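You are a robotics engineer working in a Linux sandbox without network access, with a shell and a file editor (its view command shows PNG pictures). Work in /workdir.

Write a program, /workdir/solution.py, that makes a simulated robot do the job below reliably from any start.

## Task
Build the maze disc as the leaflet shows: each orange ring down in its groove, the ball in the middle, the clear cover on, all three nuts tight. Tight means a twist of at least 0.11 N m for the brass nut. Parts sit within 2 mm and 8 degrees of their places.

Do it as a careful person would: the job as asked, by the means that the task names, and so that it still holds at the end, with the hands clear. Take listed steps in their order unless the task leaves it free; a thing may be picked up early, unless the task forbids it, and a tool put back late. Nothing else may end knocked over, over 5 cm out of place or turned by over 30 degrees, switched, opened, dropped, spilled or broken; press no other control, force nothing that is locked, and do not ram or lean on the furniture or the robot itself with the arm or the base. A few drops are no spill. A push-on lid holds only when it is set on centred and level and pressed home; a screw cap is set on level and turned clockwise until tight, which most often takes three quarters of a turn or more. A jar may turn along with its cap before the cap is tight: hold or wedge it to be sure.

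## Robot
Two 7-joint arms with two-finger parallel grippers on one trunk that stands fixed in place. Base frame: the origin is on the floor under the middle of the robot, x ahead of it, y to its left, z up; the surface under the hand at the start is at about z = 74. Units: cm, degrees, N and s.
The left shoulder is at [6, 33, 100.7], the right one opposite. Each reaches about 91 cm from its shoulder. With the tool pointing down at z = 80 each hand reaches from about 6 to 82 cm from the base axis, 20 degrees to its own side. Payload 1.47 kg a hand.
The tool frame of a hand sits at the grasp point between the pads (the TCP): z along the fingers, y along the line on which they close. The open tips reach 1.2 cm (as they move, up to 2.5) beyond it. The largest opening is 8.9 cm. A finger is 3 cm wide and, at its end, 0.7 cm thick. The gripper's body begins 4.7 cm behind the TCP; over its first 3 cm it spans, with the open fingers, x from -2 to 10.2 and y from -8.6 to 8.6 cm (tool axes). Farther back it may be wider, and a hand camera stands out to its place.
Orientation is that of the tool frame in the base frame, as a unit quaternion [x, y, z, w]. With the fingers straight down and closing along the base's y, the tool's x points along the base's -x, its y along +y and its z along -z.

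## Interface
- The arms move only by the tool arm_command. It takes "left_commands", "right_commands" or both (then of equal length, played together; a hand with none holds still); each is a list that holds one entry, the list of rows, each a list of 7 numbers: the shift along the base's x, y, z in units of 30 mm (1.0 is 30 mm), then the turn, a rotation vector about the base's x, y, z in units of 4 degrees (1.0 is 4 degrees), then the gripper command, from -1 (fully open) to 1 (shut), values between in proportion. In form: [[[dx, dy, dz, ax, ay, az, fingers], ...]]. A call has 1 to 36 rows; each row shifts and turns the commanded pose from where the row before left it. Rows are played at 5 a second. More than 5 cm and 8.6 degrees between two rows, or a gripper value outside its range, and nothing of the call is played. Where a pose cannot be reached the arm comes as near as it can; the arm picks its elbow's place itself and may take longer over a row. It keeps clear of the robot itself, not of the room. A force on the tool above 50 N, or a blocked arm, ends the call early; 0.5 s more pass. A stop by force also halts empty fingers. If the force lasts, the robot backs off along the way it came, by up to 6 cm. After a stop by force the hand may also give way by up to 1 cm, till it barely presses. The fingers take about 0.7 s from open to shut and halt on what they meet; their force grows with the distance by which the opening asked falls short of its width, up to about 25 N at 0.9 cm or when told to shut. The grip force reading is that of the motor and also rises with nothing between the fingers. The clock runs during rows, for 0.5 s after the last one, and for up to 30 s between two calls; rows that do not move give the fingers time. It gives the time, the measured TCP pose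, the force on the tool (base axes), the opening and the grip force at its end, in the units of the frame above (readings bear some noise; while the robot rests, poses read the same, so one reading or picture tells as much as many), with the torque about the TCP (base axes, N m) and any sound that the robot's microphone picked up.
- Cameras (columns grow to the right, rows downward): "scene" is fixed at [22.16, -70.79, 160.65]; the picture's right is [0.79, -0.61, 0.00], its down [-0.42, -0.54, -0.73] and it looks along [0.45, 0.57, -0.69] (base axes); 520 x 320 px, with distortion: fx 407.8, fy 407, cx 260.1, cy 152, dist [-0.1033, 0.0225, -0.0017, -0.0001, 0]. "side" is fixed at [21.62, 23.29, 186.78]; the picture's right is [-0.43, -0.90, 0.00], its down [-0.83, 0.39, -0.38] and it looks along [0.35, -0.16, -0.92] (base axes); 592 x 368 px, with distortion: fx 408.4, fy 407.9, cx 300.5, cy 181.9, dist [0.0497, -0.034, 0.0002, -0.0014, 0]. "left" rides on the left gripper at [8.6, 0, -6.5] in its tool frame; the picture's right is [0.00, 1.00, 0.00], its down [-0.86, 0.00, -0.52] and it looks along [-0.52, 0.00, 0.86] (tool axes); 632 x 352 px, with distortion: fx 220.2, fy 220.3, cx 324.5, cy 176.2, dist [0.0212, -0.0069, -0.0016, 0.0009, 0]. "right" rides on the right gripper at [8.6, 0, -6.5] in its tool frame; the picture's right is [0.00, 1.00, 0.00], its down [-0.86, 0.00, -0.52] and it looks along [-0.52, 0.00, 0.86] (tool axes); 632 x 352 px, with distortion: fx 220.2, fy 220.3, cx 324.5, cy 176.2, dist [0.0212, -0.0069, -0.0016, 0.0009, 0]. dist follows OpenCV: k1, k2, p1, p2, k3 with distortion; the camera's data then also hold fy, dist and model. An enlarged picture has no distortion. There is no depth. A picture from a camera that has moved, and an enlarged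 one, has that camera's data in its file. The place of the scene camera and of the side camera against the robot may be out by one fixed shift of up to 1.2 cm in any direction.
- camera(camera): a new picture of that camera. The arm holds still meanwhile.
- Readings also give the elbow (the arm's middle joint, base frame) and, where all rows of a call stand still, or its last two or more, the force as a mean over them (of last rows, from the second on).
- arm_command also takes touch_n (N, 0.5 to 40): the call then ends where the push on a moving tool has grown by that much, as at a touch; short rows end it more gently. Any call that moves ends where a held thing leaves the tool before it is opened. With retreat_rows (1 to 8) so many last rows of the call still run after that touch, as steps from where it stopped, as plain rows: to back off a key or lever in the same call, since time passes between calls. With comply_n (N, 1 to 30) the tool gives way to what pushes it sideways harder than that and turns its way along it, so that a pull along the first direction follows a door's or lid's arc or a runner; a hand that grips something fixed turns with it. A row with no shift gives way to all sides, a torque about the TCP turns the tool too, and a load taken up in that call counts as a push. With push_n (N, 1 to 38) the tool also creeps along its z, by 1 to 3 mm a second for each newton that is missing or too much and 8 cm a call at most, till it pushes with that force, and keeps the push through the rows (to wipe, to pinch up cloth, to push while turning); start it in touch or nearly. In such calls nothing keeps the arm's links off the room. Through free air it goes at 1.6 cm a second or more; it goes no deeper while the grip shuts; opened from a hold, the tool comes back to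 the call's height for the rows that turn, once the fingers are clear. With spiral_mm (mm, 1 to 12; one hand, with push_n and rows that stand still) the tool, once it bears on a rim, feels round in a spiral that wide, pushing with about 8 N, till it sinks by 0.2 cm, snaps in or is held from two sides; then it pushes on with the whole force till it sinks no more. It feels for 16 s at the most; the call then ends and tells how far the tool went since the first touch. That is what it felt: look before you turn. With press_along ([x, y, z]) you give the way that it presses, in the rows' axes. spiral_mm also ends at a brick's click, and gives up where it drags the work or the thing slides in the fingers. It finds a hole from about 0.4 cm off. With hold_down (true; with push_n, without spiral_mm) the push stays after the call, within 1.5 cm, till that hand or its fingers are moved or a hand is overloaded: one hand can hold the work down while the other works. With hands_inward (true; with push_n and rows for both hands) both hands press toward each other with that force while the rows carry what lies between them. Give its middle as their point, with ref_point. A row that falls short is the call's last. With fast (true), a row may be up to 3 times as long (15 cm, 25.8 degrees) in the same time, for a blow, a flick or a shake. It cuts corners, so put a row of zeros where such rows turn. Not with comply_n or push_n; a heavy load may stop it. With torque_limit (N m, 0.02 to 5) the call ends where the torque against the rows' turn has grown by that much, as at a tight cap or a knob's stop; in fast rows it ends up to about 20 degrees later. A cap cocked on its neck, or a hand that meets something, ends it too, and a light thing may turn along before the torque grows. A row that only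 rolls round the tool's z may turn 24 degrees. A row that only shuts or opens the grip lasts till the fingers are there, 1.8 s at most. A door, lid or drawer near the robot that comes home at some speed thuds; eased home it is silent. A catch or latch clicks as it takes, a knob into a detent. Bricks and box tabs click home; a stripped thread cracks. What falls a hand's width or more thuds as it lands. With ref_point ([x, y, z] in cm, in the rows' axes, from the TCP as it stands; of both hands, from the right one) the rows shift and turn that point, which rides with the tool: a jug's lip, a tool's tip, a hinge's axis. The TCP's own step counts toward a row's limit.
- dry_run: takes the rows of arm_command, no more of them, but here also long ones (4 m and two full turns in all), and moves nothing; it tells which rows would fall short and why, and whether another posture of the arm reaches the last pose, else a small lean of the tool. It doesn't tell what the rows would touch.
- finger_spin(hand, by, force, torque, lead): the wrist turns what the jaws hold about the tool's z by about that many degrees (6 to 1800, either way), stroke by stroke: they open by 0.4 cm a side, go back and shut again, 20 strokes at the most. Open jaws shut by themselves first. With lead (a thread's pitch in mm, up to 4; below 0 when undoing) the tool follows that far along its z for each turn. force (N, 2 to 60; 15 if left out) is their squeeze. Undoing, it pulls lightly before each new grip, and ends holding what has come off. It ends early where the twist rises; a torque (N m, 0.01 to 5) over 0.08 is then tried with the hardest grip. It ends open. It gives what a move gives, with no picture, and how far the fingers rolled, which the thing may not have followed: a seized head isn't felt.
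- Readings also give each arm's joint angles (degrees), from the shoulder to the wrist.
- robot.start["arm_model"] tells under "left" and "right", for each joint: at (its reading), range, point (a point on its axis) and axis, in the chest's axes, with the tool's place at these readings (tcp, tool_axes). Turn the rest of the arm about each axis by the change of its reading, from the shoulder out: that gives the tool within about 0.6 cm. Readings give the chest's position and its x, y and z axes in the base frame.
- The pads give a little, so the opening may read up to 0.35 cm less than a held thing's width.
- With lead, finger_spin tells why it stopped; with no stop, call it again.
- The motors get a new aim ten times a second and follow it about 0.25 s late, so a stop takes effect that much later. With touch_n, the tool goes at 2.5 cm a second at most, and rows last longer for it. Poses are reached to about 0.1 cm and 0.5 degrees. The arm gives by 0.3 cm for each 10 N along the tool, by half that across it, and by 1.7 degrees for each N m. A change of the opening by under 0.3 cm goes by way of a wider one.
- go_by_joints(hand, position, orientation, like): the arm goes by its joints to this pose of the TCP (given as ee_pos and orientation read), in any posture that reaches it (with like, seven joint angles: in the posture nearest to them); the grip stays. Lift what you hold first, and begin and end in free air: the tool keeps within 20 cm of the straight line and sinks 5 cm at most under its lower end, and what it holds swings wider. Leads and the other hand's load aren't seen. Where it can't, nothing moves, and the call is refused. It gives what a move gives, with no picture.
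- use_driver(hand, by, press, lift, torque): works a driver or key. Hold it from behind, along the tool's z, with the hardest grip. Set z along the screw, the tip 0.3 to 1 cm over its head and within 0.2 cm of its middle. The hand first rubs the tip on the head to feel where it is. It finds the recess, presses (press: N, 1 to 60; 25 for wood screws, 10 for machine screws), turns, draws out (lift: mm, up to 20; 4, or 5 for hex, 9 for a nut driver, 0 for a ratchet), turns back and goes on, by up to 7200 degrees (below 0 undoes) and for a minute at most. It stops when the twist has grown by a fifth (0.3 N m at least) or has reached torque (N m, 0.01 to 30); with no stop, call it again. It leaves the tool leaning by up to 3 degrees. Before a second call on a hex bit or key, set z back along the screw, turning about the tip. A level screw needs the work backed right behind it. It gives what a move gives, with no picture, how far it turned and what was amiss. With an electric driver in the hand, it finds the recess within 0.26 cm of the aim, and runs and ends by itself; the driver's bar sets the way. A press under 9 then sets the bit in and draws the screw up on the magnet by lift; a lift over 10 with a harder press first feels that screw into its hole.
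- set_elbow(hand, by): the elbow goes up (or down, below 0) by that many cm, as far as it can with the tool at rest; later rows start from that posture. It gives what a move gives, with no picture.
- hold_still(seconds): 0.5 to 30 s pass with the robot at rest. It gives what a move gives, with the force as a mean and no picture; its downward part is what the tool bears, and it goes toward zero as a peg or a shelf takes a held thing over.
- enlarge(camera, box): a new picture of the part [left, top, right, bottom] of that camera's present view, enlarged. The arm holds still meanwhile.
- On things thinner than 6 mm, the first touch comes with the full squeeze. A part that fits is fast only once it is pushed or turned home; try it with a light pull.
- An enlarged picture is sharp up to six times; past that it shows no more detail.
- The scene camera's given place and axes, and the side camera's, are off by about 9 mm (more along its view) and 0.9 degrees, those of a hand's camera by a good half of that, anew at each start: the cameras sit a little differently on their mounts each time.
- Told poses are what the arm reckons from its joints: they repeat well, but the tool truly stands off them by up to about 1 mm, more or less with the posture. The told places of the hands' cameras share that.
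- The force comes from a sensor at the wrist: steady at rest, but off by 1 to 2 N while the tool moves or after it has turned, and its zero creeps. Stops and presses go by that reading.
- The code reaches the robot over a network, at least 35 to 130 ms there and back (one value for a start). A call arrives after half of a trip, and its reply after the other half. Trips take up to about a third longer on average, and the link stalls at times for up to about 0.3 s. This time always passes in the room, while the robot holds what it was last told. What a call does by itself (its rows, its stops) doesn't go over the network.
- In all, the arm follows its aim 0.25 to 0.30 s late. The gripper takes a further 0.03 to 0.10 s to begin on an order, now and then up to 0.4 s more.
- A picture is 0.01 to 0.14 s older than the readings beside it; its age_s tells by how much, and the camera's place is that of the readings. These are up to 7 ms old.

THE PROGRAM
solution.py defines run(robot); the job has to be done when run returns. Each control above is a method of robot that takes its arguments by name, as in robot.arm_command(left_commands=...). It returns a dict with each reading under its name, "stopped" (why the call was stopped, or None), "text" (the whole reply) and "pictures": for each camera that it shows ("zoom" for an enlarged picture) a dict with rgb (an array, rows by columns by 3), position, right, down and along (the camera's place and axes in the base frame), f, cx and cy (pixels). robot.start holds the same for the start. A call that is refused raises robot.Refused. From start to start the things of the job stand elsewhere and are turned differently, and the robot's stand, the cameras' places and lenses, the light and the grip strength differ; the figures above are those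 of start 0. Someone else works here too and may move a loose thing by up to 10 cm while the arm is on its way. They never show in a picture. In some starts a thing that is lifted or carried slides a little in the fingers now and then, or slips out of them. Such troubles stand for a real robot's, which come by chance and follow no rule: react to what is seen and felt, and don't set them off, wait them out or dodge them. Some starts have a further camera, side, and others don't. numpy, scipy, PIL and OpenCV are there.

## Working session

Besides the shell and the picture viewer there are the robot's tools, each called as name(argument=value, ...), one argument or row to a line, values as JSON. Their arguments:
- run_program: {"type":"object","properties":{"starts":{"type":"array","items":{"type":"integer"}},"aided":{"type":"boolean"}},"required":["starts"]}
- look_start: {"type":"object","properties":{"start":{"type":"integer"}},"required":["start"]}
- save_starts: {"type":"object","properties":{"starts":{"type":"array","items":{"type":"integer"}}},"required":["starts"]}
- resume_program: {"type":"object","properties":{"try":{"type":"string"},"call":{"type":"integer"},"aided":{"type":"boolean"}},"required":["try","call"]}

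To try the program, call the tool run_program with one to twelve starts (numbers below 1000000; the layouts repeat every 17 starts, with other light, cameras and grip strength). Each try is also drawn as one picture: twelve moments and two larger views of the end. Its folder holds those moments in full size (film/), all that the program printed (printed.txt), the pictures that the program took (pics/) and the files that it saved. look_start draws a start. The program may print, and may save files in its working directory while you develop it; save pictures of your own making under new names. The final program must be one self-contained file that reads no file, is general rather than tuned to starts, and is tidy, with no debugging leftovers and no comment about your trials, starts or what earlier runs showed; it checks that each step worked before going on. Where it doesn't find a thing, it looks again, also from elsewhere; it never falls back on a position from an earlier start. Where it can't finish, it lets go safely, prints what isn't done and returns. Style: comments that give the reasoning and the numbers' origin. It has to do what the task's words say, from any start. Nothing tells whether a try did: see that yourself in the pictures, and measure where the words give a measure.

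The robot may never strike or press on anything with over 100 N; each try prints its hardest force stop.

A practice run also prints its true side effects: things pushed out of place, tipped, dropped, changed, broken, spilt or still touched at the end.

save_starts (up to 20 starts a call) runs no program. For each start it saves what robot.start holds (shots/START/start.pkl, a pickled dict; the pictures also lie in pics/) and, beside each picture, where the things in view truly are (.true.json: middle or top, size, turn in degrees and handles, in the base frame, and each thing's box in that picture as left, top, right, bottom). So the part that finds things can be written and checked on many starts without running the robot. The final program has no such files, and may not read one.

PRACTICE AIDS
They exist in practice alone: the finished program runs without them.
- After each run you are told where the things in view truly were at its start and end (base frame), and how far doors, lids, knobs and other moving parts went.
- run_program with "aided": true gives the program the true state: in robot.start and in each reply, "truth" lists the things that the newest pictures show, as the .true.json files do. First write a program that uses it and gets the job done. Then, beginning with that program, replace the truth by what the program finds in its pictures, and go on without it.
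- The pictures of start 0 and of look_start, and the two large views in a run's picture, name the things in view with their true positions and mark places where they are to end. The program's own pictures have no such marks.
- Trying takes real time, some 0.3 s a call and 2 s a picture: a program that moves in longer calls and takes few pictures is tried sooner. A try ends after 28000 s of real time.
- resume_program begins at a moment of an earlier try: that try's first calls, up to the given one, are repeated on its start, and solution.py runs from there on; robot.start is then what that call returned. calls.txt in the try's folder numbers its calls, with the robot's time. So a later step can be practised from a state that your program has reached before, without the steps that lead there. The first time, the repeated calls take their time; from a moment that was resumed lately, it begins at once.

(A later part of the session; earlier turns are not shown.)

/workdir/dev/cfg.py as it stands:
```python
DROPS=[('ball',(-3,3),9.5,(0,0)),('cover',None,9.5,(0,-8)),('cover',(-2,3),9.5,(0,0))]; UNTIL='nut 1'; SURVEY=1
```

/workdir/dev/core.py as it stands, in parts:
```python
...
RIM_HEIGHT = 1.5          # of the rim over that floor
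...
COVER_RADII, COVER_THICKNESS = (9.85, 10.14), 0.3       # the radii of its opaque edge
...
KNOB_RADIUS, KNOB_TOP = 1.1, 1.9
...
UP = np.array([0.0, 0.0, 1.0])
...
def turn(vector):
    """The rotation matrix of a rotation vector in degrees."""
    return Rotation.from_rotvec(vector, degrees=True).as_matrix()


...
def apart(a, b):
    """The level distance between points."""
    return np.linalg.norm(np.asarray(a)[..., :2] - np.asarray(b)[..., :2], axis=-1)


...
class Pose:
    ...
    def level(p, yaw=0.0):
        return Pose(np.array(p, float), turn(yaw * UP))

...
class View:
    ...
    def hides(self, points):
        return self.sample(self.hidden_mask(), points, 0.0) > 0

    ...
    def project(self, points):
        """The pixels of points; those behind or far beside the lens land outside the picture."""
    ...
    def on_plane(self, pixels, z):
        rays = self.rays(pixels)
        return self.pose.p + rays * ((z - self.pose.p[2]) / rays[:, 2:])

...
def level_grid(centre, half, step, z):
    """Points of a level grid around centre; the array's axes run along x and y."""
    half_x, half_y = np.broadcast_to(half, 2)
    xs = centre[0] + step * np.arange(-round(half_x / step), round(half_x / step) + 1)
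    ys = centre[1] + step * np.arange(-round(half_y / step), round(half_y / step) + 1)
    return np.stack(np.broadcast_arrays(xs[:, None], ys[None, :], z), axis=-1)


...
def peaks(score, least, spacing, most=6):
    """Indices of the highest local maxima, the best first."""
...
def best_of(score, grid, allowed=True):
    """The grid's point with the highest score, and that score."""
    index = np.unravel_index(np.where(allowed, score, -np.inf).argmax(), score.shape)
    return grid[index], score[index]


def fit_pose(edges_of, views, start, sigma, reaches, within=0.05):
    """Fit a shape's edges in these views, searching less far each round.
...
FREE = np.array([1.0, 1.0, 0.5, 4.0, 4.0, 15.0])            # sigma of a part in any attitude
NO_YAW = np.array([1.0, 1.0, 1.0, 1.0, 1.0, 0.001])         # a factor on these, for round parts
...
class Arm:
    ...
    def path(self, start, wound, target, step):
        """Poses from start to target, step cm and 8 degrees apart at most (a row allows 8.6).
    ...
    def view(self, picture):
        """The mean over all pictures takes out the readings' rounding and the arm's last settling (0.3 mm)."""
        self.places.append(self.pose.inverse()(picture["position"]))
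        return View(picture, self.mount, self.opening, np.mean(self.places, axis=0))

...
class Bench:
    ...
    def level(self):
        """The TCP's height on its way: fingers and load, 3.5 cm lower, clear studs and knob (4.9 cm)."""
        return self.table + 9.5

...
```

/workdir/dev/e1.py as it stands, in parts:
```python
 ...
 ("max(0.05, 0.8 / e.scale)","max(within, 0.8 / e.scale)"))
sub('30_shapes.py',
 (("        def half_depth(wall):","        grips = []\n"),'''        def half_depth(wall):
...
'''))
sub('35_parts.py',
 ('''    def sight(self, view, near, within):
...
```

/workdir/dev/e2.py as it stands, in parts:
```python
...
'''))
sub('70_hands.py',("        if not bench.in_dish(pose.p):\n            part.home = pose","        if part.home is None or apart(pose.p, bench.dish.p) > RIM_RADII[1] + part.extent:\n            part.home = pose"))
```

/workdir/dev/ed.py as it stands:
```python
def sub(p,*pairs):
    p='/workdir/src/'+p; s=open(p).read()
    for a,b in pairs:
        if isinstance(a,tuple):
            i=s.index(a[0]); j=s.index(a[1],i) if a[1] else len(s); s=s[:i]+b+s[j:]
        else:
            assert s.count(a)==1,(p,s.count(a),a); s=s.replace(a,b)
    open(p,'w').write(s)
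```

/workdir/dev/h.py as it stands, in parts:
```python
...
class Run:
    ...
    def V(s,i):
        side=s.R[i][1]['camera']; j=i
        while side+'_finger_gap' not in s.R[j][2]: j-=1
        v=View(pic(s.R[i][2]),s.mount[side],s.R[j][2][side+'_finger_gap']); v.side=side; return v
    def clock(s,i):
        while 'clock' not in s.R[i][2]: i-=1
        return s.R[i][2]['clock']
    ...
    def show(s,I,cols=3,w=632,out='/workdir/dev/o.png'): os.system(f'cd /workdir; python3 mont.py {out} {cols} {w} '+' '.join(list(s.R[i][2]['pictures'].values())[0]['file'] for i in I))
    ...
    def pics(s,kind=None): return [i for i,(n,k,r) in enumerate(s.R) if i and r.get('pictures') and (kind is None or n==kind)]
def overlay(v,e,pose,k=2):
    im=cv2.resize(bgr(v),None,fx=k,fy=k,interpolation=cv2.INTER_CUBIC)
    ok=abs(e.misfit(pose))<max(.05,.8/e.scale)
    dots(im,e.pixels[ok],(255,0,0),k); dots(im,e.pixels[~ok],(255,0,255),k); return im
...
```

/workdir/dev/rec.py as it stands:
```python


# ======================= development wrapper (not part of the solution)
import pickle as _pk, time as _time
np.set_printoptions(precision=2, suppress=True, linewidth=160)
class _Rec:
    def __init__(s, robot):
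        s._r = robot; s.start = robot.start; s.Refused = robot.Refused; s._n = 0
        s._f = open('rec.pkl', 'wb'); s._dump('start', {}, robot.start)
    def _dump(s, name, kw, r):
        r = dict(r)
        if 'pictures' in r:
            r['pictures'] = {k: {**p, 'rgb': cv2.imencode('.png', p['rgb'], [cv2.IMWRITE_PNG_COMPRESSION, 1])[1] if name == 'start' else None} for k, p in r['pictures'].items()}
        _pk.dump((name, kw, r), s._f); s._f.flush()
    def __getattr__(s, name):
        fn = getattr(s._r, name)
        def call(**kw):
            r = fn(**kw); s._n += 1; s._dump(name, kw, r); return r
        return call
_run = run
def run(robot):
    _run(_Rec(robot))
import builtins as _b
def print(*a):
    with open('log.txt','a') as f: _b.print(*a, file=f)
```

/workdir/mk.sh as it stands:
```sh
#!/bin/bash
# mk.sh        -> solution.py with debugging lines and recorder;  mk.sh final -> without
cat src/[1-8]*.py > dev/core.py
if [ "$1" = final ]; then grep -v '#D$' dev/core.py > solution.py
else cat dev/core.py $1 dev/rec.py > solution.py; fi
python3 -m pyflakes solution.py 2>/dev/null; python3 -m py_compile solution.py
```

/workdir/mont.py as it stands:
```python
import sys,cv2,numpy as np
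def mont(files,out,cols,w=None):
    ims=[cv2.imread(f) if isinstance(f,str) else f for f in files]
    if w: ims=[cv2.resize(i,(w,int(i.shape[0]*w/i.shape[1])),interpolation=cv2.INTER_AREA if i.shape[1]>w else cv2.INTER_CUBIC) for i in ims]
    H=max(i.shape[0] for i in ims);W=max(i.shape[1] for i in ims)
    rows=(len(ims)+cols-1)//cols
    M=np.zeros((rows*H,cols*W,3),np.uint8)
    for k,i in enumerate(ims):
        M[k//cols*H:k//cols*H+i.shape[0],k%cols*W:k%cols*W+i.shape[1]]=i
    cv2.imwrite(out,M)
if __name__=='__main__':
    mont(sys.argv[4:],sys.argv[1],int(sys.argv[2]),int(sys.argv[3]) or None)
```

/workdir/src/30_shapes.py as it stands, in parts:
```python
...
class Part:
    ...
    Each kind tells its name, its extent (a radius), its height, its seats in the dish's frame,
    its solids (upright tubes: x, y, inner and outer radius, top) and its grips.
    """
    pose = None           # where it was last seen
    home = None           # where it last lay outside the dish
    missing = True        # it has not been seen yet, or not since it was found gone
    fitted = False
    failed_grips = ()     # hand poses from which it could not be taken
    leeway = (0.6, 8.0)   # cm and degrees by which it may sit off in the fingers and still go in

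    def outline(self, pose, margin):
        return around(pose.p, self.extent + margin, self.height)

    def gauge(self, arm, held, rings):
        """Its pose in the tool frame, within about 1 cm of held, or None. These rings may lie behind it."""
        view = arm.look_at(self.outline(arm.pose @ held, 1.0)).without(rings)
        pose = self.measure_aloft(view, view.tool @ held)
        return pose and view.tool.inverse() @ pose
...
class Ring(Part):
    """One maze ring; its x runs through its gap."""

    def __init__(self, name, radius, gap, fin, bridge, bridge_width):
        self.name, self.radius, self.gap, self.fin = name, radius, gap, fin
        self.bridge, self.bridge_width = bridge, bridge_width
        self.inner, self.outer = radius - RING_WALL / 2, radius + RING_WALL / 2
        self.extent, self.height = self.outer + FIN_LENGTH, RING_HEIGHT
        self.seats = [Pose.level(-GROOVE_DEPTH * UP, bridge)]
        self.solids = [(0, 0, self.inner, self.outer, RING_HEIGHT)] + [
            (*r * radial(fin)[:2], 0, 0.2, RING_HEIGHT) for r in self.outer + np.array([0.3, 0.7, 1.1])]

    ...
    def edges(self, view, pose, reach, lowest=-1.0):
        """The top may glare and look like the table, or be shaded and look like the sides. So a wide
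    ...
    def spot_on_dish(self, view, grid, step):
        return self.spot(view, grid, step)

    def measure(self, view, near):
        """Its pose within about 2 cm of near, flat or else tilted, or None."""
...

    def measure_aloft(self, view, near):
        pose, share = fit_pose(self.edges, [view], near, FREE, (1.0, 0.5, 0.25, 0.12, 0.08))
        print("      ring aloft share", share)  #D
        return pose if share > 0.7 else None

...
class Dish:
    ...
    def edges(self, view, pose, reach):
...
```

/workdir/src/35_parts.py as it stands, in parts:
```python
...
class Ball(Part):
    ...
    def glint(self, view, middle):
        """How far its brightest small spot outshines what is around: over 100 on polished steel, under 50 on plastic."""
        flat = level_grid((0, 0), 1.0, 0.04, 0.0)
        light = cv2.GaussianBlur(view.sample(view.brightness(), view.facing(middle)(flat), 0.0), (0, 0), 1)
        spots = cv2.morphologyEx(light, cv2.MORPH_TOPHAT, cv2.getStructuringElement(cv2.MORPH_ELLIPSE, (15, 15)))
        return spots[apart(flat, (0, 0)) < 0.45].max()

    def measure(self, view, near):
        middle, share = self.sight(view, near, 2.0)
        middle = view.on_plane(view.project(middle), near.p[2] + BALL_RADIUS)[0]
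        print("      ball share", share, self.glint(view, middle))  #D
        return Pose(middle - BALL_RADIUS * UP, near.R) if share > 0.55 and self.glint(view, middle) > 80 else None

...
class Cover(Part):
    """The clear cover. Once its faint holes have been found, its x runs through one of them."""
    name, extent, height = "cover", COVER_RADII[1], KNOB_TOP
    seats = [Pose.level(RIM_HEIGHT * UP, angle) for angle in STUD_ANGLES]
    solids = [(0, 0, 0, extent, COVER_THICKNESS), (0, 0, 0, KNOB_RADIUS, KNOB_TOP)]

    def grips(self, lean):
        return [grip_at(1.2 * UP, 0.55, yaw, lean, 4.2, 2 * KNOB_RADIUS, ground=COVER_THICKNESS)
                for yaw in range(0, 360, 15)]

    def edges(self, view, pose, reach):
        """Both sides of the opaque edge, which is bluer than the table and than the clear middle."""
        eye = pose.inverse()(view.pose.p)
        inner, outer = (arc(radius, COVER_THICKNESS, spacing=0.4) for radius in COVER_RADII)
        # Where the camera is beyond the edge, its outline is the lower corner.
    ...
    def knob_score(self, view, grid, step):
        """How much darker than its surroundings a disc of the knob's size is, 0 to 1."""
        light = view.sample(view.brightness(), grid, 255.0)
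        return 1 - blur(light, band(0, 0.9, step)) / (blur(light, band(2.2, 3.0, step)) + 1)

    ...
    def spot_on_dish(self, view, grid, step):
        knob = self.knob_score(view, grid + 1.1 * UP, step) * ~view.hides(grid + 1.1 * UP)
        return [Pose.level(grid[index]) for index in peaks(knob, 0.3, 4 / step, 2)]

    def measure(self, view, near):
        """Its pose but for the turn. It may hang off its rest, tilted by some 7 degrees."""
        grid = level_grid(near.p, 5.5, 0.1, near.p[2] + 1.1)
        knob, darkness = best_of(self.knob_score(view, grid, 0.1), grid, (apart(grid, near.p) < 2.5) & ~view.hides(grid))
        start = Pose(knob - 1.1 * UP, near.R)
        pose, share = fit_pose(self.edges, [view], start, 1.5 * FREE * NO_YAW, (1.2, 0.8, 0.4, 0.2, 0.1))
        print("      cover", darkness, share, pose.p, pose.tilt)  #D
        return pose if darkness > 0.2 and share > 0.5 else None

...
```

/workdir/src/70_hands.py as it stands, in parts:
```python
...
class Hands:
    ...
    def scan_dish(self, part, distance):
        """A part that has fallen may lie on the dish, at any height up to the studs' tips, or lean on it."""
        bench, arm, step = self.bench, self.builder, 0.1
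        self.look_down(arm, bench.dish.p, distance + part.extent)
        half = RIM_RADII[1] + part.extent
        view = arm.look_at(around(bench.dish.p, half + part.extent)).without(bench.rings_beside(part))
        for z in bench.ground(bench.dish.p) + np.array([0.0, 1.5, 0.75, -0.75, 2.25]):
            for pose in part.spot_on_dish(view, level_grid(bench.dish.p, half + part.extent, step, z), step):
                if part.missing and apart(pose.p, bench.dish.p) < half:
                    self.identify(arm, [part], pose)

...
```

```bash
cd /workdir && grep -v "settle\|share\|identify.*None\|confirm\|   grip" runs/023_start84/log.txt | cut -c1-170 | sed -n '111,150p'; echo; grep -n -B1 "identify ball \[57\.\|identify ball \[58\." runs/023_start84/log.txt | cut -c1-150 | head -20; grep -c "identify" runs/023_start84/log.txt; grep -n "cover [0-9]" runs/023_start84/log.txt | cut -c1-150 | tail -12
```

```text
    ball [-0.6 -0.6  0. ]
FITTED ball t=1472.6
  take cover left at [52.6  41.94 78.61] lean 0 winding 154 slack 25.0 t=1474.8
      cover 0.54597616 0.9386973180076629 [52.76 41.93 75.33] 0.12427107264883777
    look (array([52.76, 41.93, 75.33]), np.float64(-0.0), np.float64(0.1), array([ 1.57, -0.08, -0.89])) [  1.8  11.9 -12.7 126.3   3.5  42.  -28.5]
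DROPPED cover [52.66 32.3  83.52] None None 1489.8
Trying again: dropped on purpose.
      cover 0.40526617 0.9530685920577617 [52.53 38.54 75.36] 0.22014867606369093
    identify cover [52.67 38.29 75.02] (array([52.53, 38.54, 75.36]), np.float64(0.0), np.float64(0.2))
  take cover left at [52.53 38.55 78.55] lean 0 winding 143 slack 25.6 t=1498.1
      cover 0.53447175 0.8888888888888888 [52.57 38.59 75.34] 0.04302633528274349
    look (array([52.57, 38.59, 75.34]), np.float64(-0.0), np.float64(0.0), array([ 0.36,  0.55, -0.17])) [  3.7  11.  -10.6 127.3   2.8  41.9 -38.9]
DROPPED cover [58.57 14.73 83.44] None None 1519.8
Trying again: dropped on purpose.
      cover 0.38440692 0.4728434504792332 [58.49 14.56 77.55] 16.135233709154633
      cover 0.4791249 0.051118210862619806 [72.43 28.83 76.06] 4.762947136349512
      cover 0.47398657 0.03514376996805112 [72.86 27.64 76.47] 5.999686007683567
      cover 0.47578108 0.04153354632587859 [72.16 28.16 76.66] 9.109937663731108
      cover 0.47257262 0.04792332268370607 [72.04 27.55 78.45] 10.282135995735556
      cover 0.50089836 0.06070287539936102 [67.77 19.89 74.5 ] 5.778341861283249
      cover 0.4432317 0.05351170568561873 [57.68  5.29 74.62] 6.8198919137476555
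      cover 0.6864134 0.134185303514377 [91.89 20.53 74.42] 8.78641182411811
      cover 0.5393928 0.107981220657277 [ 69.4  -44.45  76.74] 11.615358527521474
      cover 0.72442293 0.08130081300813008 [ 47.43 -44.81  74.67] 5.5297413745440025
      cover 0.49486506 0.04792332268370607 [70.95 27.09 78.14] 8.339892538707614
      cover 0.50347525 0.04472843450479233 [72.34 27.05 76.58] 15.269444188363734
Stopped: the cover is nowhere to be seen.
Not fitted: cover, nut 1, nut 2, nut 3.

19-      ball share 0.5163233 146.59384
20:    identify ball [57.92 15.2  75.52] None
--
27-      ball share 0.42327598 139.53711
28:    identify ball [58.12 15.   77.02] None
--
31-      ball share 0.46793228 148.48712
32:    identify ball [58.02 15.1  76.27] None
--
37-      ball share 0.51603514 138.93494
38:    identify ball [57.82 15.3  74.77] None
--
53-      ball share 0.25823507 11.220322
54:    identify ball [57.17 33.35 74.02] None
--
73-      ball share 0.22935845 19.703056
74:    identify ball [58.52 49.7  74.02] None
--
87-      ball share 0.33659327 2.533783
88:    identify ball [58.02 49.85 74.02] None
190
587:      cover 0.38440692 0.4728434504792332 [58.49 14.56 77.55] 16.135233709154633
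589:      cover 0.4791249 0.051118210862619806 [72.43 28.83 76.06] 4.762947136349512
591:      cover 0.47398657 0.03514376996805112 [72.86 27.64 76.47] 5.999686007683567
593:      cover 0.47578108 0.04153354632587859 [72.16 28.16 76.66] 9.109937663731108
595:      cover 0.47257262 0.04792332268370607 [72.04 27.55 78.45] 10.282135995735556
597:      cover 0.50089836 0.06070287539936102 [67.77 19.89 74.5 ] 5.778341861283249
599:      cover 0.4432317 0.05351170568561873 [57.68  5.29 74.62] 6.8198919137476555
601:      cover 0.6864134 0.134185303514377 [91.89 20.53 74.42] 8.78641182411811
603:      cover 0.5393928 0.107981220657277 [ 69.4  -44.45  76.74] 11.615358527521474
605:      cover 0.72442293 0.08130081300813008 [ 47.43 -44.81  74.67] 5.5297413745440025
607:      cover 0.49486506 0.04792332268370607 [70.95 27.09 78.14] 8.339892538707614
609:      cover 0.50347525 0.04472843450479233 [72.34 27.05 76.58] 15.269444188363734
```

```bash
cd /workdir/dev && grep -h "ball share" ../runs/0*/log.txt | awk '{s=$3;g=$4; if(g>70){b=int(s*20)/20; c[b]++} else if (s>0.35) {b=int(s*20)/20; d[b]++}} END{for(k in c) print "glint>70",k,c[k]; for(k in d) print "dull",k,d[k]}' | sort | tr '\n' ';'; cat > t.py <<'EOF'
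from h import *
r=Run('023_start84'); r.mount=Run('021_start84').mount
I=[i for i in r.pics() if 1519<r.clock(i)<1600]
print([(i,r.R[i][0],r.clock(i)) for i in I][:20])
r.show(I[:4],cols=2)
EOF
python3 t.py; sed -n '583,590p' ../runs/023_start84/log.txt | cut -c1-150
```

```text
dull 0.35 56;dull 0.4 56;dull 0.45 59;dull 0.5 33;dull 0.55 8;dull 0.6 5;dull 0.65 3;dull 0.7 3;glint>70 0.2 1;glint>70 0.25 2;glint>70 0.3 3;glint>70 0.35 2;glint>70 0.4 2;glint>70 0.45 10;glint>70 0.5 9;glint>70 0.55 2;glint>70 0.6 3;glint>70 0.65 4;glint>70 0.7 39;glint>70 0.75 55;glint>70 0.8 49;glint>70 0.85 22;glint>70 0.9 20;[(692, 'camera', 1519.8), (696, 'camera', 1525.5), (697, 'enlarge', 1525.5), (699, 'camera', 1528.0), (700, 'enlarge', 1528.0), (701, 'enlarge', 1528.0), (703, 'camera', 1534.9), (705, 'camera', 1541.5), (712, 'camera', 1561.3), (716, 'camera', 1567.1), (724, 'camera', 1584.5), (726, 'camera', 1591.0)]
      settle 0.96/0.45
    grip False 2.2 2.2 27.9 [-0.42 -0.08 -0.6 ]
DROPPED cover [58.57 14.73 83.44] None None 1519.8
Trying again: dropped on purpose.
      cover 0.38440692 0.4728434504792332 [58.49 14.56 77.55] 16.135233709154633
    identify cover [58.4  15.21 75.02] None
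      cover 0.4791249 0.051118210862619806 [72.43 28.83 76.06] 4.762947136349512
    identify cover [72.14 27.95 77.02] None
```

View /workdir/dev/o.png

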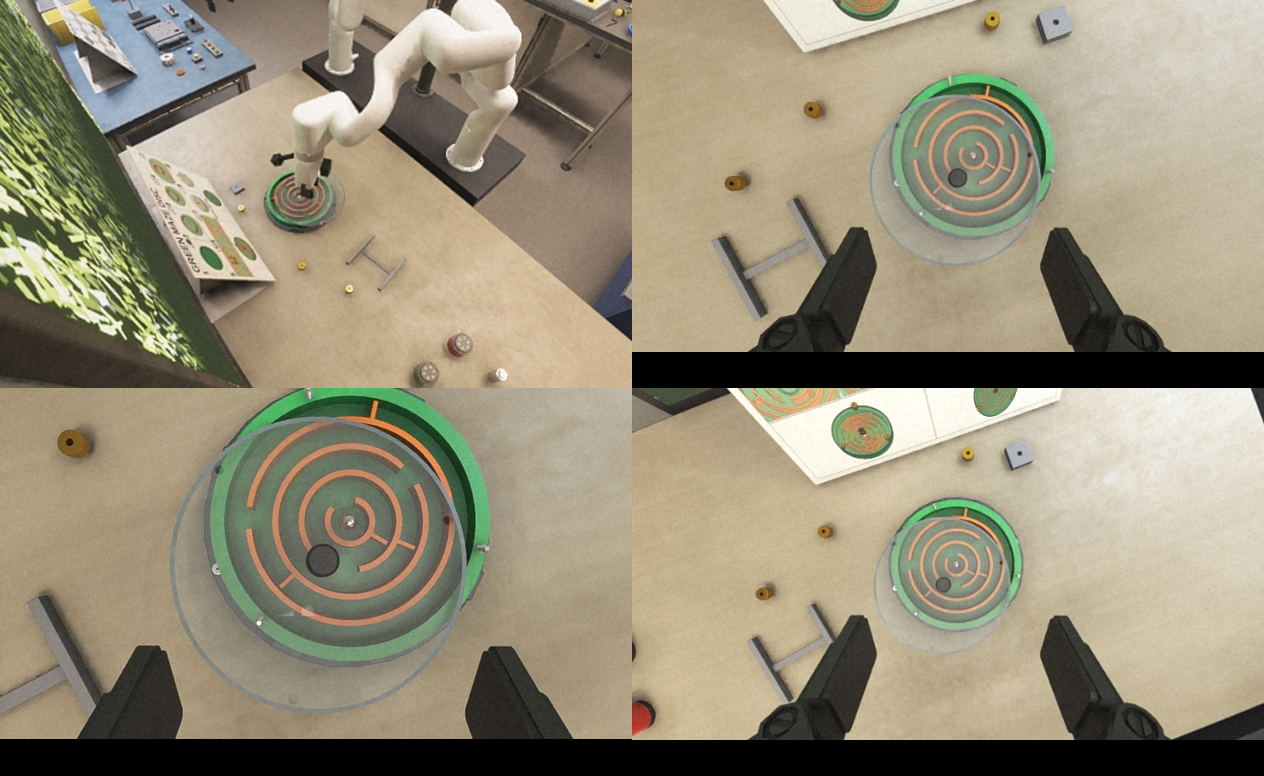

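```bash
cd /workdir && cat > /tmp/e3.py <<'EOF'
import sys; sys.path.insert(0,'/workdir/dev')
from ed import sub
sub('30_shapes.py',
 ("    leeway = (0.6, 8.0)   # cm and degrees by which it may sit off in the fingers and still go in\n",
  "    leeway = (0.6, 8.0)   # cm and degrees by which it may sit off in the fingers and still go in\n"
  "    perches = (0.0,)      # how high over the dish's floor, or over the cover, it may lie after a fall\n"),
 ('''    """One maze ring; its x runs through its gap."""
''','''    """One maze ring; its x runs through its gap."""
    perches = (0.0, 1.5, 0.75, 2.25)      # on the floor, on other rings, half on them, or on a stud
'''))
sub('35_parts.py',
 ("share > 0.55 and self.glint(view, middle) > 80","share > 0.42 and self.glint(view, middle) > 80"),
 ("    solids = [(0, 0, 0, extent, COVER_THICKNESS), (0, 0, 0, KNOB_RADIUS, KNOB_TOP)]\n",
  "    solids = [(0, 0, 0, extent, COVER_THICKNESS), (0, 0, 0, KNOB_RADIUS, KNOB_TOP)]\n    perches = (RIM_HEIGHT,)\n"),
 ("return [Pose.level(grid[index]) for index in peaks(knob, 0.3, 4 / step, 2)]","return [Pose.level(grid[index]) for index in peaks(knob, 0.2, 4 / step)]"),
 (('''        """Its pose but for the turn. It may hang''','''    def measure_aloft(self, view, near):
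        pose, share = fit_pose(self.edges, [view], near, FREE * NO_YAW'''),
  '''        """Its pose but for the turn. It may hang off its rest or lie on a stud: up to 3 cm higher, and tilted."""
        grid = level_grid(near.p, 5.5, 0.1, near.p[2] + 1.1)
        knob, darkness = best_of(self.knob_score(view, grid, 0.1), grid, (apart(grid, near.p) < 2.5) & ~view.hides(grid))
        starts = [Pose(view.on_plane(view.project(knob), knob[2] + rise)[0] - 1.1 * UP, near.R) for rise in (0.0, 1.5, 3.0)]
        pose, share = max((fit_pose(self.edges, [view], start, 1.5 * FREE * NO_YAW, (1.2, 0.8, 0.4, 0.2, 0.1))
                           for start in starts), key=lambda fit: fit[1])
        print("      cover", darkness, share, pose.p, pose.tilt)  #D
        return pose if darkness > 0.2 and share > 0.5 else None

'''))
sub('70_hands.py',
 ('''        """A part that has fallen may lie on the dish, at any height up to the studs' tips, or lean on it."""''',
  '''        """A part that has fallen may lie on the dish or lean on it."""'''),
 ("np.array([0.0, 1.5, 0.75, -0.75, 2.25])","np.array(part.perches)"))
EOF
python3 /tmp/e3.py && ./mk.sh && cd dev && cat > t.py <<'EOF'
from h import *
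r=Run('023_start84'); r0=Run('021_start84'); r.mount=r0.mount; c=Cover()
v=r.V(697)
for z in (75.02,77.02):
    p=c.measure(v,Pose.level([58.4,15.21,z])); print(p and (p.p,p.tilt,p.R[:,2]))
for rise in (0,1,2,3):
    kn=v.on_plane(v.project(np.array([58.4,15.21,76.1])),76.1+rise)[0]
    p,s=fit_pose(c.edges,[v],Pose.level(kn-1.1*UP),1.5*FREE*NO_YAW,(1.2,.8,.4,.2,.1)); print(rise,p.p,p.R[:,2],p.tilt,s)
v2=r.V(699); print(c.measure(v2,Pose.level([58.4,15.21,77.02])).R[:,2])
print([x.p for x in c.spot_on_dish(v2,level_grid(r0.dish.p,30,.1,77.02),.1)])
cv2.imwrite('o.png',overlay(v,c.edges(v,p,.1),p))
EOF
python3 t.py
```

```text
      cover 0.38470578 0.7795527156549521 [58.35 15.22 77.98] 2.7974658935378023
(array([58.35, 15.22, 77.98]), np.float64(2.7974658935378023), array([-0.01,  0.05,  1.  ]))
      cover 0.3752758 0.7827476038338658 [58.35 15.22 77.98] 2.810529138769636
(array([58.35, 15.22, 77.98]), np.float64(2.810529138769636), array([-0.01,  0.05,  1.  ]))
0 [58.35 15.21 77.98] [-0.01  0.05  1.  ] 2.757376002376459 0.7731629392971247
1 [58.35 15.22 77.98] [-0.01  0.05  1.  ] 2.82132359368869 0.7731629392971247
2 [58.35 15.22 77.98] [-0.01  0.05  1.  ] 2.839117854972062 0.7795527156549521
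3 [58.56 14.71 77.99] [ 0.05 -0.1   0.99] 6.305629721294926 0.7635782747603834
      cover 0.32049942 0.43130990415335463 [58.71 14.6  78.13] 10.43889343199142Traceback (most recent call last):
  File "/workdir/dev/t.py", line 9, in <module>
    v2=r.V(699); print(c.measure(v2,Pose.level([58.4,15.21,77.02])).R[:,2])
                       ^^^^^^^^^^^^^^^^^^^^^^^^^^^^^^^^^^^^^^^^^^^^^^
AttributeError: 'NoneType' object has no attribute 'R'
```

View /workdir/dev/o.png

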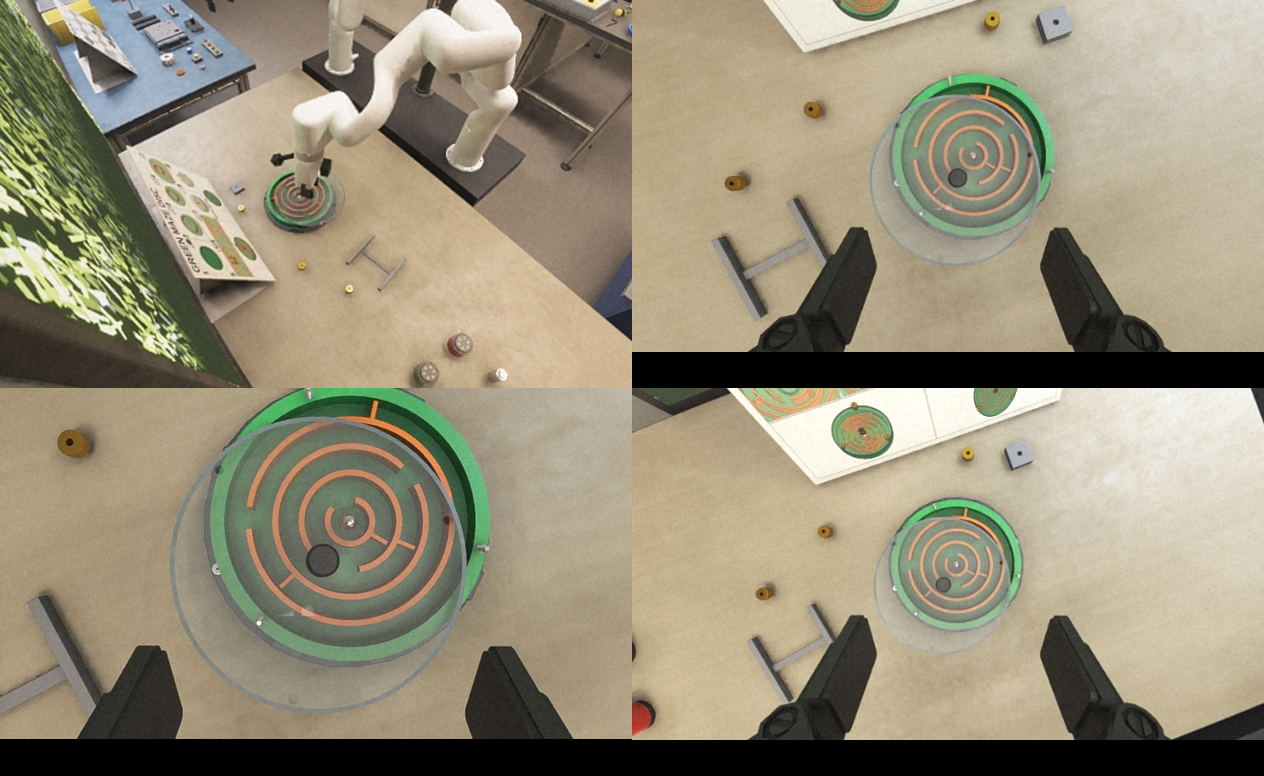

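```bash
cd /workdir/dev && echo "DROPS=[('cover',(-2,3),9.5,(0,0)),('cover',(4,-9),9.5,(0,-8)),('nut',None,9.5,(-10,-5)),('nut',(3,4),9.5,(0,10)),('nut',(-15,0),9.5,(0,15)),('nut',(-9,4),9.5,(0,0))]; UNTIL='nut 2'; SURVEY=1" > cfg.py && python3 rs.py 021_start84 462.2 dev/cfg.py dev/x_drop.py
```

```text
resume 021_start84 call 242 fitted ['largest ring', 'large ring', 'small ring', 'smallest ring', 'ball']
```

resume_program(
  try="021_start84",
  call=242,
)

```text
start 84: the program ran to its end; ended at 1191 s after 444 calls; force stops 0; side effects: mz nut1 on the floor; picture: runs/024_start84/film.png
truly, at the start (base frame, cm): smallest maze ring middle [59.2, -32.7, 74.9], turned -58.0 degrees; small maze ring middle [84.4, 44.9, 74.9], turned 95.0 degrees; large maze ring middle [59.2, -16.1, 74.9], turned -55.0 degrees; largest maze ring middle [38.1, -5.1, 74.9], turned 33.0 degrees; steel ball middle [67.4, -2.3, 74.6], turned -68.0 degrees; clear cover middle [52.6, 42.0, 76.1], turned 85.0 degrees; brass nut middle [76.4, 3.8, 74.7], turned 32.0 degrees; brass nut middle [67.3, 42.5, 74.7], turned 169.0 degrees; brass nut middle [73.1, 29.8, 74.7], turned -156.0 degrees; ball holder middle [73.5, -4.0, 74.6], turned -90.0 degrees; maze dish middle [60.5, 12.0, 76.4], turned -90.0 degrees; cover rest middle [56.1, 41.1, 74.6], turned -81.0 degrees
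truly, at the end (base frame, cm): smallest maze ring middle [60.1, 11.8, 76.0], turned -89.0 degrees; small maze ring middle [60.6, 11.8, 76.0], turned -90.0 degrees; large maze ring middle [60.5, 12.4, 76.0], turned -91.0 degrees; largest maze ring middle [60.6, 12.0, 76.0], turned -90.0 degrees; steel ball middle [60.7, 12.0, 75.9], turned -9.0 degrees; clear cover middle [60.4, 12.0, 77.9], turned 30.0 degrees; brass nut middle [76.4, 3.8, 74.7], turned 32.0 degrees; brass nut middle [73.1, 29.8, 74.7], turned -156.0 degrees; lamp module middle [56.0, 70.0, 76.1], turned -90.0 degrees; tower pole middle [55.0, 80.0, 76.9], turned -90.0 degrees; lamp module middle [67.0, 69.0, 76.1], turned -90.0 degrees; cover rest middle [56.1, 41.1, 74.6], turned -81.0 degrees; tower lid middle [67.0, 79.5, 74.8], turned -90.0 degrees
```

```bash
cd /workdir && grep -v "settle\|share\|identify.*None\|confirm\|   grip" runs/024_start84/log.txt | cut -c1-170 | head -70
```

```text
  take cover left at [52.6  41.94 78.61] lean 0 winding 154 slack 25.0 t=539.7
      cover 0.53794277 0.8735632183908046 [52.76 41.94 75.34] 0.028009454428834728
    look (array([52.76, 41.94, 75.34]), np.float64(-0.0), np.float64(0.0), array([ 1.56,  0.  , -0.76])) [  4.2  12.2 -15.4 126.    5.1  42.3 -29.7]
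DROPPED cover [58.52 14.95 83.51] None None 564.2
Trying again: dropped on purpose.
      cover 0.3945713 0.7795527156549521 [58.41 15.39 78.  ] 3.134569282690938
    identify cover [58.38 15.41 75.02] (array([58.41, 15.39, 78.  ]), np.float64(0.0), np.float64(3.1))
  take cover left at [58.37 15.56 81.18] lean 0 winding 153 slack 17.7 t=569.7
      cover 0.5055573 0.39603960396039606 [58.81 13.65 78.05] 10.118803425210187
    look None [ 18.4  23.3  -1.  109.4   4.5  45.8 -30.6]
      cover 0.39511126 0.7667731629392971 [58.39 15.48 77.99] 4.589076924223757
    identify cover [58.41 15.39 75.02] (array([58.39, 15.48, 77.99]), np.float64(-0.0), np.float64(4.6))
  take cover left at [58.33 15.72 81.17] lean 0 winding 213 slack 18.1 t=577.2
      cover 0.6406987 0.46443514644351463 [58.93 14.47 78.55] 5.83792173946613
    look None [ 17.7  22.7  -0.9 110.4   6.1  44.8  27.3]
      cover 0.38742238 0.7699680511182109 [58.6  14.89 77.99] 6.044017977732576
    identify cover [58.39 15.33 75.02] (array([58.6 , 14.89, 77.99]), np.float64(-0.0), np.float64(6.0))
  take cover left at [58.75 14.58 81.16] lean 0 winding 124 slack 14.4 t=585.4
      cover 0.56972843 0.42272727272727273 [59.37 13.86 77.87] 9.69011105926745
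    look None [ 23.6  28.6  -3.2 100.   -3.2  55.6 -52.4]
      cover 0.39363378 0.7763578274760383 [58.41 15.33 78.  ] 2.3185380438590744
    identify cover [58.3  15.49 75.02] (array([58.41, 15.33, 78.  ]), np.float64(0.0), np.float64(2.3))
  take cover left at [58.38 15.46 81.18] lean 0 winding 184 slack 17.5 t=594.8
      cover 0.59440297 0.3952380952380952 [59.04 13.81 78.35] 8.986799621241728
    look None [ 19.2  23.6  -1.5 109.1   3.6  46.    0.4]
      cover 0.3954879 0.7507987220447284 [58.61 14.91 77.99] 5.817698494046849
    identify cover [58.41 15.33 75.02] (array([58.61, 14.91, 77.99]), np.float64(-0.0), np.float64(5.8))
  take cover left at [58.76 14.62 81.16] lean 0 winding 244 slack 14.4 t=601.7
      cover 0.6026224 0.5387755102040817 [58.68 14.76 78.22] 4.9551313503323575
    look (array([58.68, 14.76, 78.22]), np.float64(0.1), np.float64(5.0), array([ 0.76, -1.49,  2.35])) [ 21.2  28.5  -0.4 100.   -4.7  55.6  68.5]
DROPPED cover [64.55 -6.63 83.53] None None 619.0
Trying again: dropped on purpose.
      cover 0.30639386 0.7955271565495208 [64.48 -0.78 77.04] 8.022339397695848
    identify cover [64.82 -1.55 75.02] (array([64.48, -0.78, 77.04]), np.float64(0.0), np.float64(8.0))
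  take cover left at [64.45 -1.22 80.2 ] lean 0 winding 150 slack 3.0 t=640.5
      cover 0.5519101 0.7878787878787878 [64.54 -1.37 76.84] 15.37518658742269
    look (array([64.54, -1.37, 76.84]), np.float64(-0.2), np.float64(15.4), array([ 0.63, -5.93, -2.03])) [ 28.5  55.3   8.7  55.1 -14.3  74.3 -21.8]
  take cover right at [64.63 -2.21 79.91] lean 0 winding 118 slack 8.3 t=661.5
      cover 0.58055747 0.8207547169811321 [64.58 -1.19 76.85] 15.207826980212777
    look (array([64.58, -1.19, 76.85]), np.float64(-0.2), np.float64(15.2), array([0.42, 1.79, 0.1 ])) [ 13.4  42.1  12.6  81.6   8.3  53.  -72.3]
  put down cover [42.52 -6.1  74.02] 8
  take cover left at [42.52 -6.1  77.21] lean 0 winding 205 slack 19.0 t=695.0
      cover 0.5574029 0.7557251908396947 [42.7  -6.19 74.14] 0.2008470156648215
    look (array([42.7 , -6.19, 74.14]), np.float64(8.5), np.float64(0.2), array([ 1.76, -0.86,  1.21])) [ 23.   23.7  26.  111.8 -13.9  47.4  35.2]
      holes 18.1 0.8895441824489629 0.06756158213590602
    gauge [-0.39 -0.12 -0.95] [-0.44 -0.22 18.02]
    touch [ 0.18 -0.43  0.69 -0.04  0.07 -0.14] [-0.2, 0.4, 0.0]
    cover check [-0.08 -0.33  0.88 -0.39 -0.35 -0.  ] 0.6697674418604651
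    cover check [-0.65 -0.42  1.41 -0.16 -0.32  0.  ] 0.6627906976744186
FITTED cover t=743.6
  take nut 1 left at [67.32 42.57 77.06] lean 0 winding 156 slack 10.4 t=745.7
    look (array([67.29, 42.49, 74.03]), np.float64(0.0), np.float64(0.0), array([-0.27, -0.8 ,  0.06])) [-16.6  37.3   9.9  87.2  -7.2  56.3 -19.3]
DROPPED nut 1 [55.29 36.53 83.52] None None 761.3
Trying again: dropped on purpose.
    identify nut 1 [62.97 40.29 74.02] (array([62.71, 40.18, 74.02]), np.float64(-0.0), np.float64(0.0))
  take nut 1 left at [62.71 40.18 77.06] lean 0 winding 173 slack 15.3 t=769.5
    look (array([62.67, 40.24, 74.02]), np.float64(-0.0), np.float64(0.0), array([-0.41,  0.57,  0.04])) [ -9.8  27.6   3.  102.1  -1.8  50.4  -6.1]
DROPPED nut 1 [63.57 27.93 83.51] None None 791.2
Trying again: dropped on purpose.
    identify nut 1 [63.72 20.   77.32] (array([63.72, 20.06, 77.32]), np.float64(0.0), np.float64(0.0))
  take nut 1 left at [63.72 20.06 80.36] lean 0 winding 178 slack 13.2 t=800.5
    look (array([63.55, 20.12, 77.33]), np.float64(0.0), np.float64(0.0), array([-1.74,  0.59,  0.02])) [ 1.1 31.9 13.7 96.6 -8.9 52.3  3.1]
DROPPED nut 1 [45.6  29.84 83.43] None None 818.6
Trying again: dropped on purpose.
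    identify nut 1 [45.31 17.99 74.02] (array([45.32, 18.11, 74.02]), np.float64(-0.0), np.float64(0.0))
  take nut 1 left at [45.32 18.11 77.06] lean 0 winding 186 slack 30.4 t=826.7
    look (array([45.43, 18.1 , 74.02]), np.float64(0.0), np.float64(0.0), array([ 1.11, -0.1 , -0.01])) [  2.5   3.   18.3 137.6  -1.8  39.7   7.1]
DROPPED nut 1 [51.57 15.89 83.49] None None 847.9
Trying again: dropped on purpose.
    identify nut 1 [74.17 30.8  74.02] (array([73.38, 29.69, 74.03]), np.float64(-0.0), np.float64(0.0))
```

```bash
cd /workdir && grep -v "settle\|share\|identify.*None\|confirm\|   grip" runs/024_start84/log.txt | cut -c1-170 | tail -n +46; grep "survey" runs/021_start84/log.txt | cut -c200-600
```

```text
    gauge [-0.39 -0.12 -0.95] [-0.44 -0.22 18.02]
    touch [ 0.18 -0.43  0.69 -0.04  0.07 -0.14] [-0.2, 0.4, 0.0]
    cover check [-0.08 -0.33  0.88 -0.39 -0.35 -0.  ] 0.6697674418604651
    cover check [-0.65 -0.42  1.41 -0.16 -0.32  0.  ] 0.6627906976744186
FITTED cover t=743.6
  take nut 1 left at [67.32 42.57 77.06] lean 0 winding 156 slack 10.4 t=745.7
    look (array([67.29, 42.49, 74.03]), np.float64(0.0), np.float64(0.0), array([-0.27, -0.8 ,  0.06])) [-16.6  37.3   9.9  87.2  -7.2  56.3 -19.3]
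DROPPED nut 1 [55.29 36.53 83.52] None None 761.3
Trying again: dropped on purpose.
    identify nut 1 [62.97 40.29 74.02] (array([62.71, 40.18, 74.02]), np.float64(-0.0), np.float64(0.0))
  take nut 1 left at [62.71 40.18 77.06] lean 0 winding 173 slack 15.3 t=769.5
    look (array([62.67, 40.24, 74.02]), np.float64(-0.0), np.float64(0.0), array([-0.41,  0.57,  0.04])) [ -9.8  27.6   3.  102.1  -1.8  50.4  -6.1]
DROPPED nut 1 [63.57 27.93 83.51] None None 791.2
Trying again: dropped on purpose.
    identify nut 1 [63.72 20.   77.32] (array([63.72, 20.06, 77.32]), np.float64(0.0), np.float64(0.0))
  take nut 1 left at [63.72 20.06 80.36] lean 0 winding 178 slack 13.2 t=800.5
    look (array([63.55, 20.12, 77.33]), np.float64(0.0), np.float64(0.0), array([-1.74,  0.59,  0.02])) [ 1.1 31.9 13.7 96.6 -8.9 52.3  3.1]
DROPPED nut 1 [45.6  29.84 83.43] None None 818.6
Trying again: dropped on purpose.
    identify nut 1 [45.31 17.99 74.02] (array([45.32, 18.11, 74.02]), np.float64(-0.0), np.float64(0.0))
  take nut 1 left at [45.32 18.11 77.06] lean 0 winding 186 slack 30.4 t=826.7
    look (array([45.43, 18.1 , 74.02]), np.float64(0.0), np.float64(0.0), array([ 1.11, -0.1 , -0.01])) [  2.5   3.   18.3 137.6  -1.8  39.7   7.1]
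DROPPED nut 1 [51.57 15.89 83.49] None None 847.9
Trying again: dropped on purpose.
    identify nut 1 [74.17 30.8  74.02] (array([73.38, 29.69, 74.03]), np.float64(-0.0), np.float64(0.0))
Stopped: the nut 1 is nowhere to be seen.
Not fitted: nut 1, nut 2, nut 3.
2])), ('ball', array([67.41, -2.17, 74.02])), ('cover', array([52.6 , 41.94, 75.42])), ('nut 1', array([67.32, 42.57, 74.02])), ('nut 2', array([72.98, 29.79, 74.02])), ('nut 3', array([76.52,  3.81, 74.02]))] 138.7
```

```bash
cd /workdir && ./mk.sh
```

```text
(no output)
```

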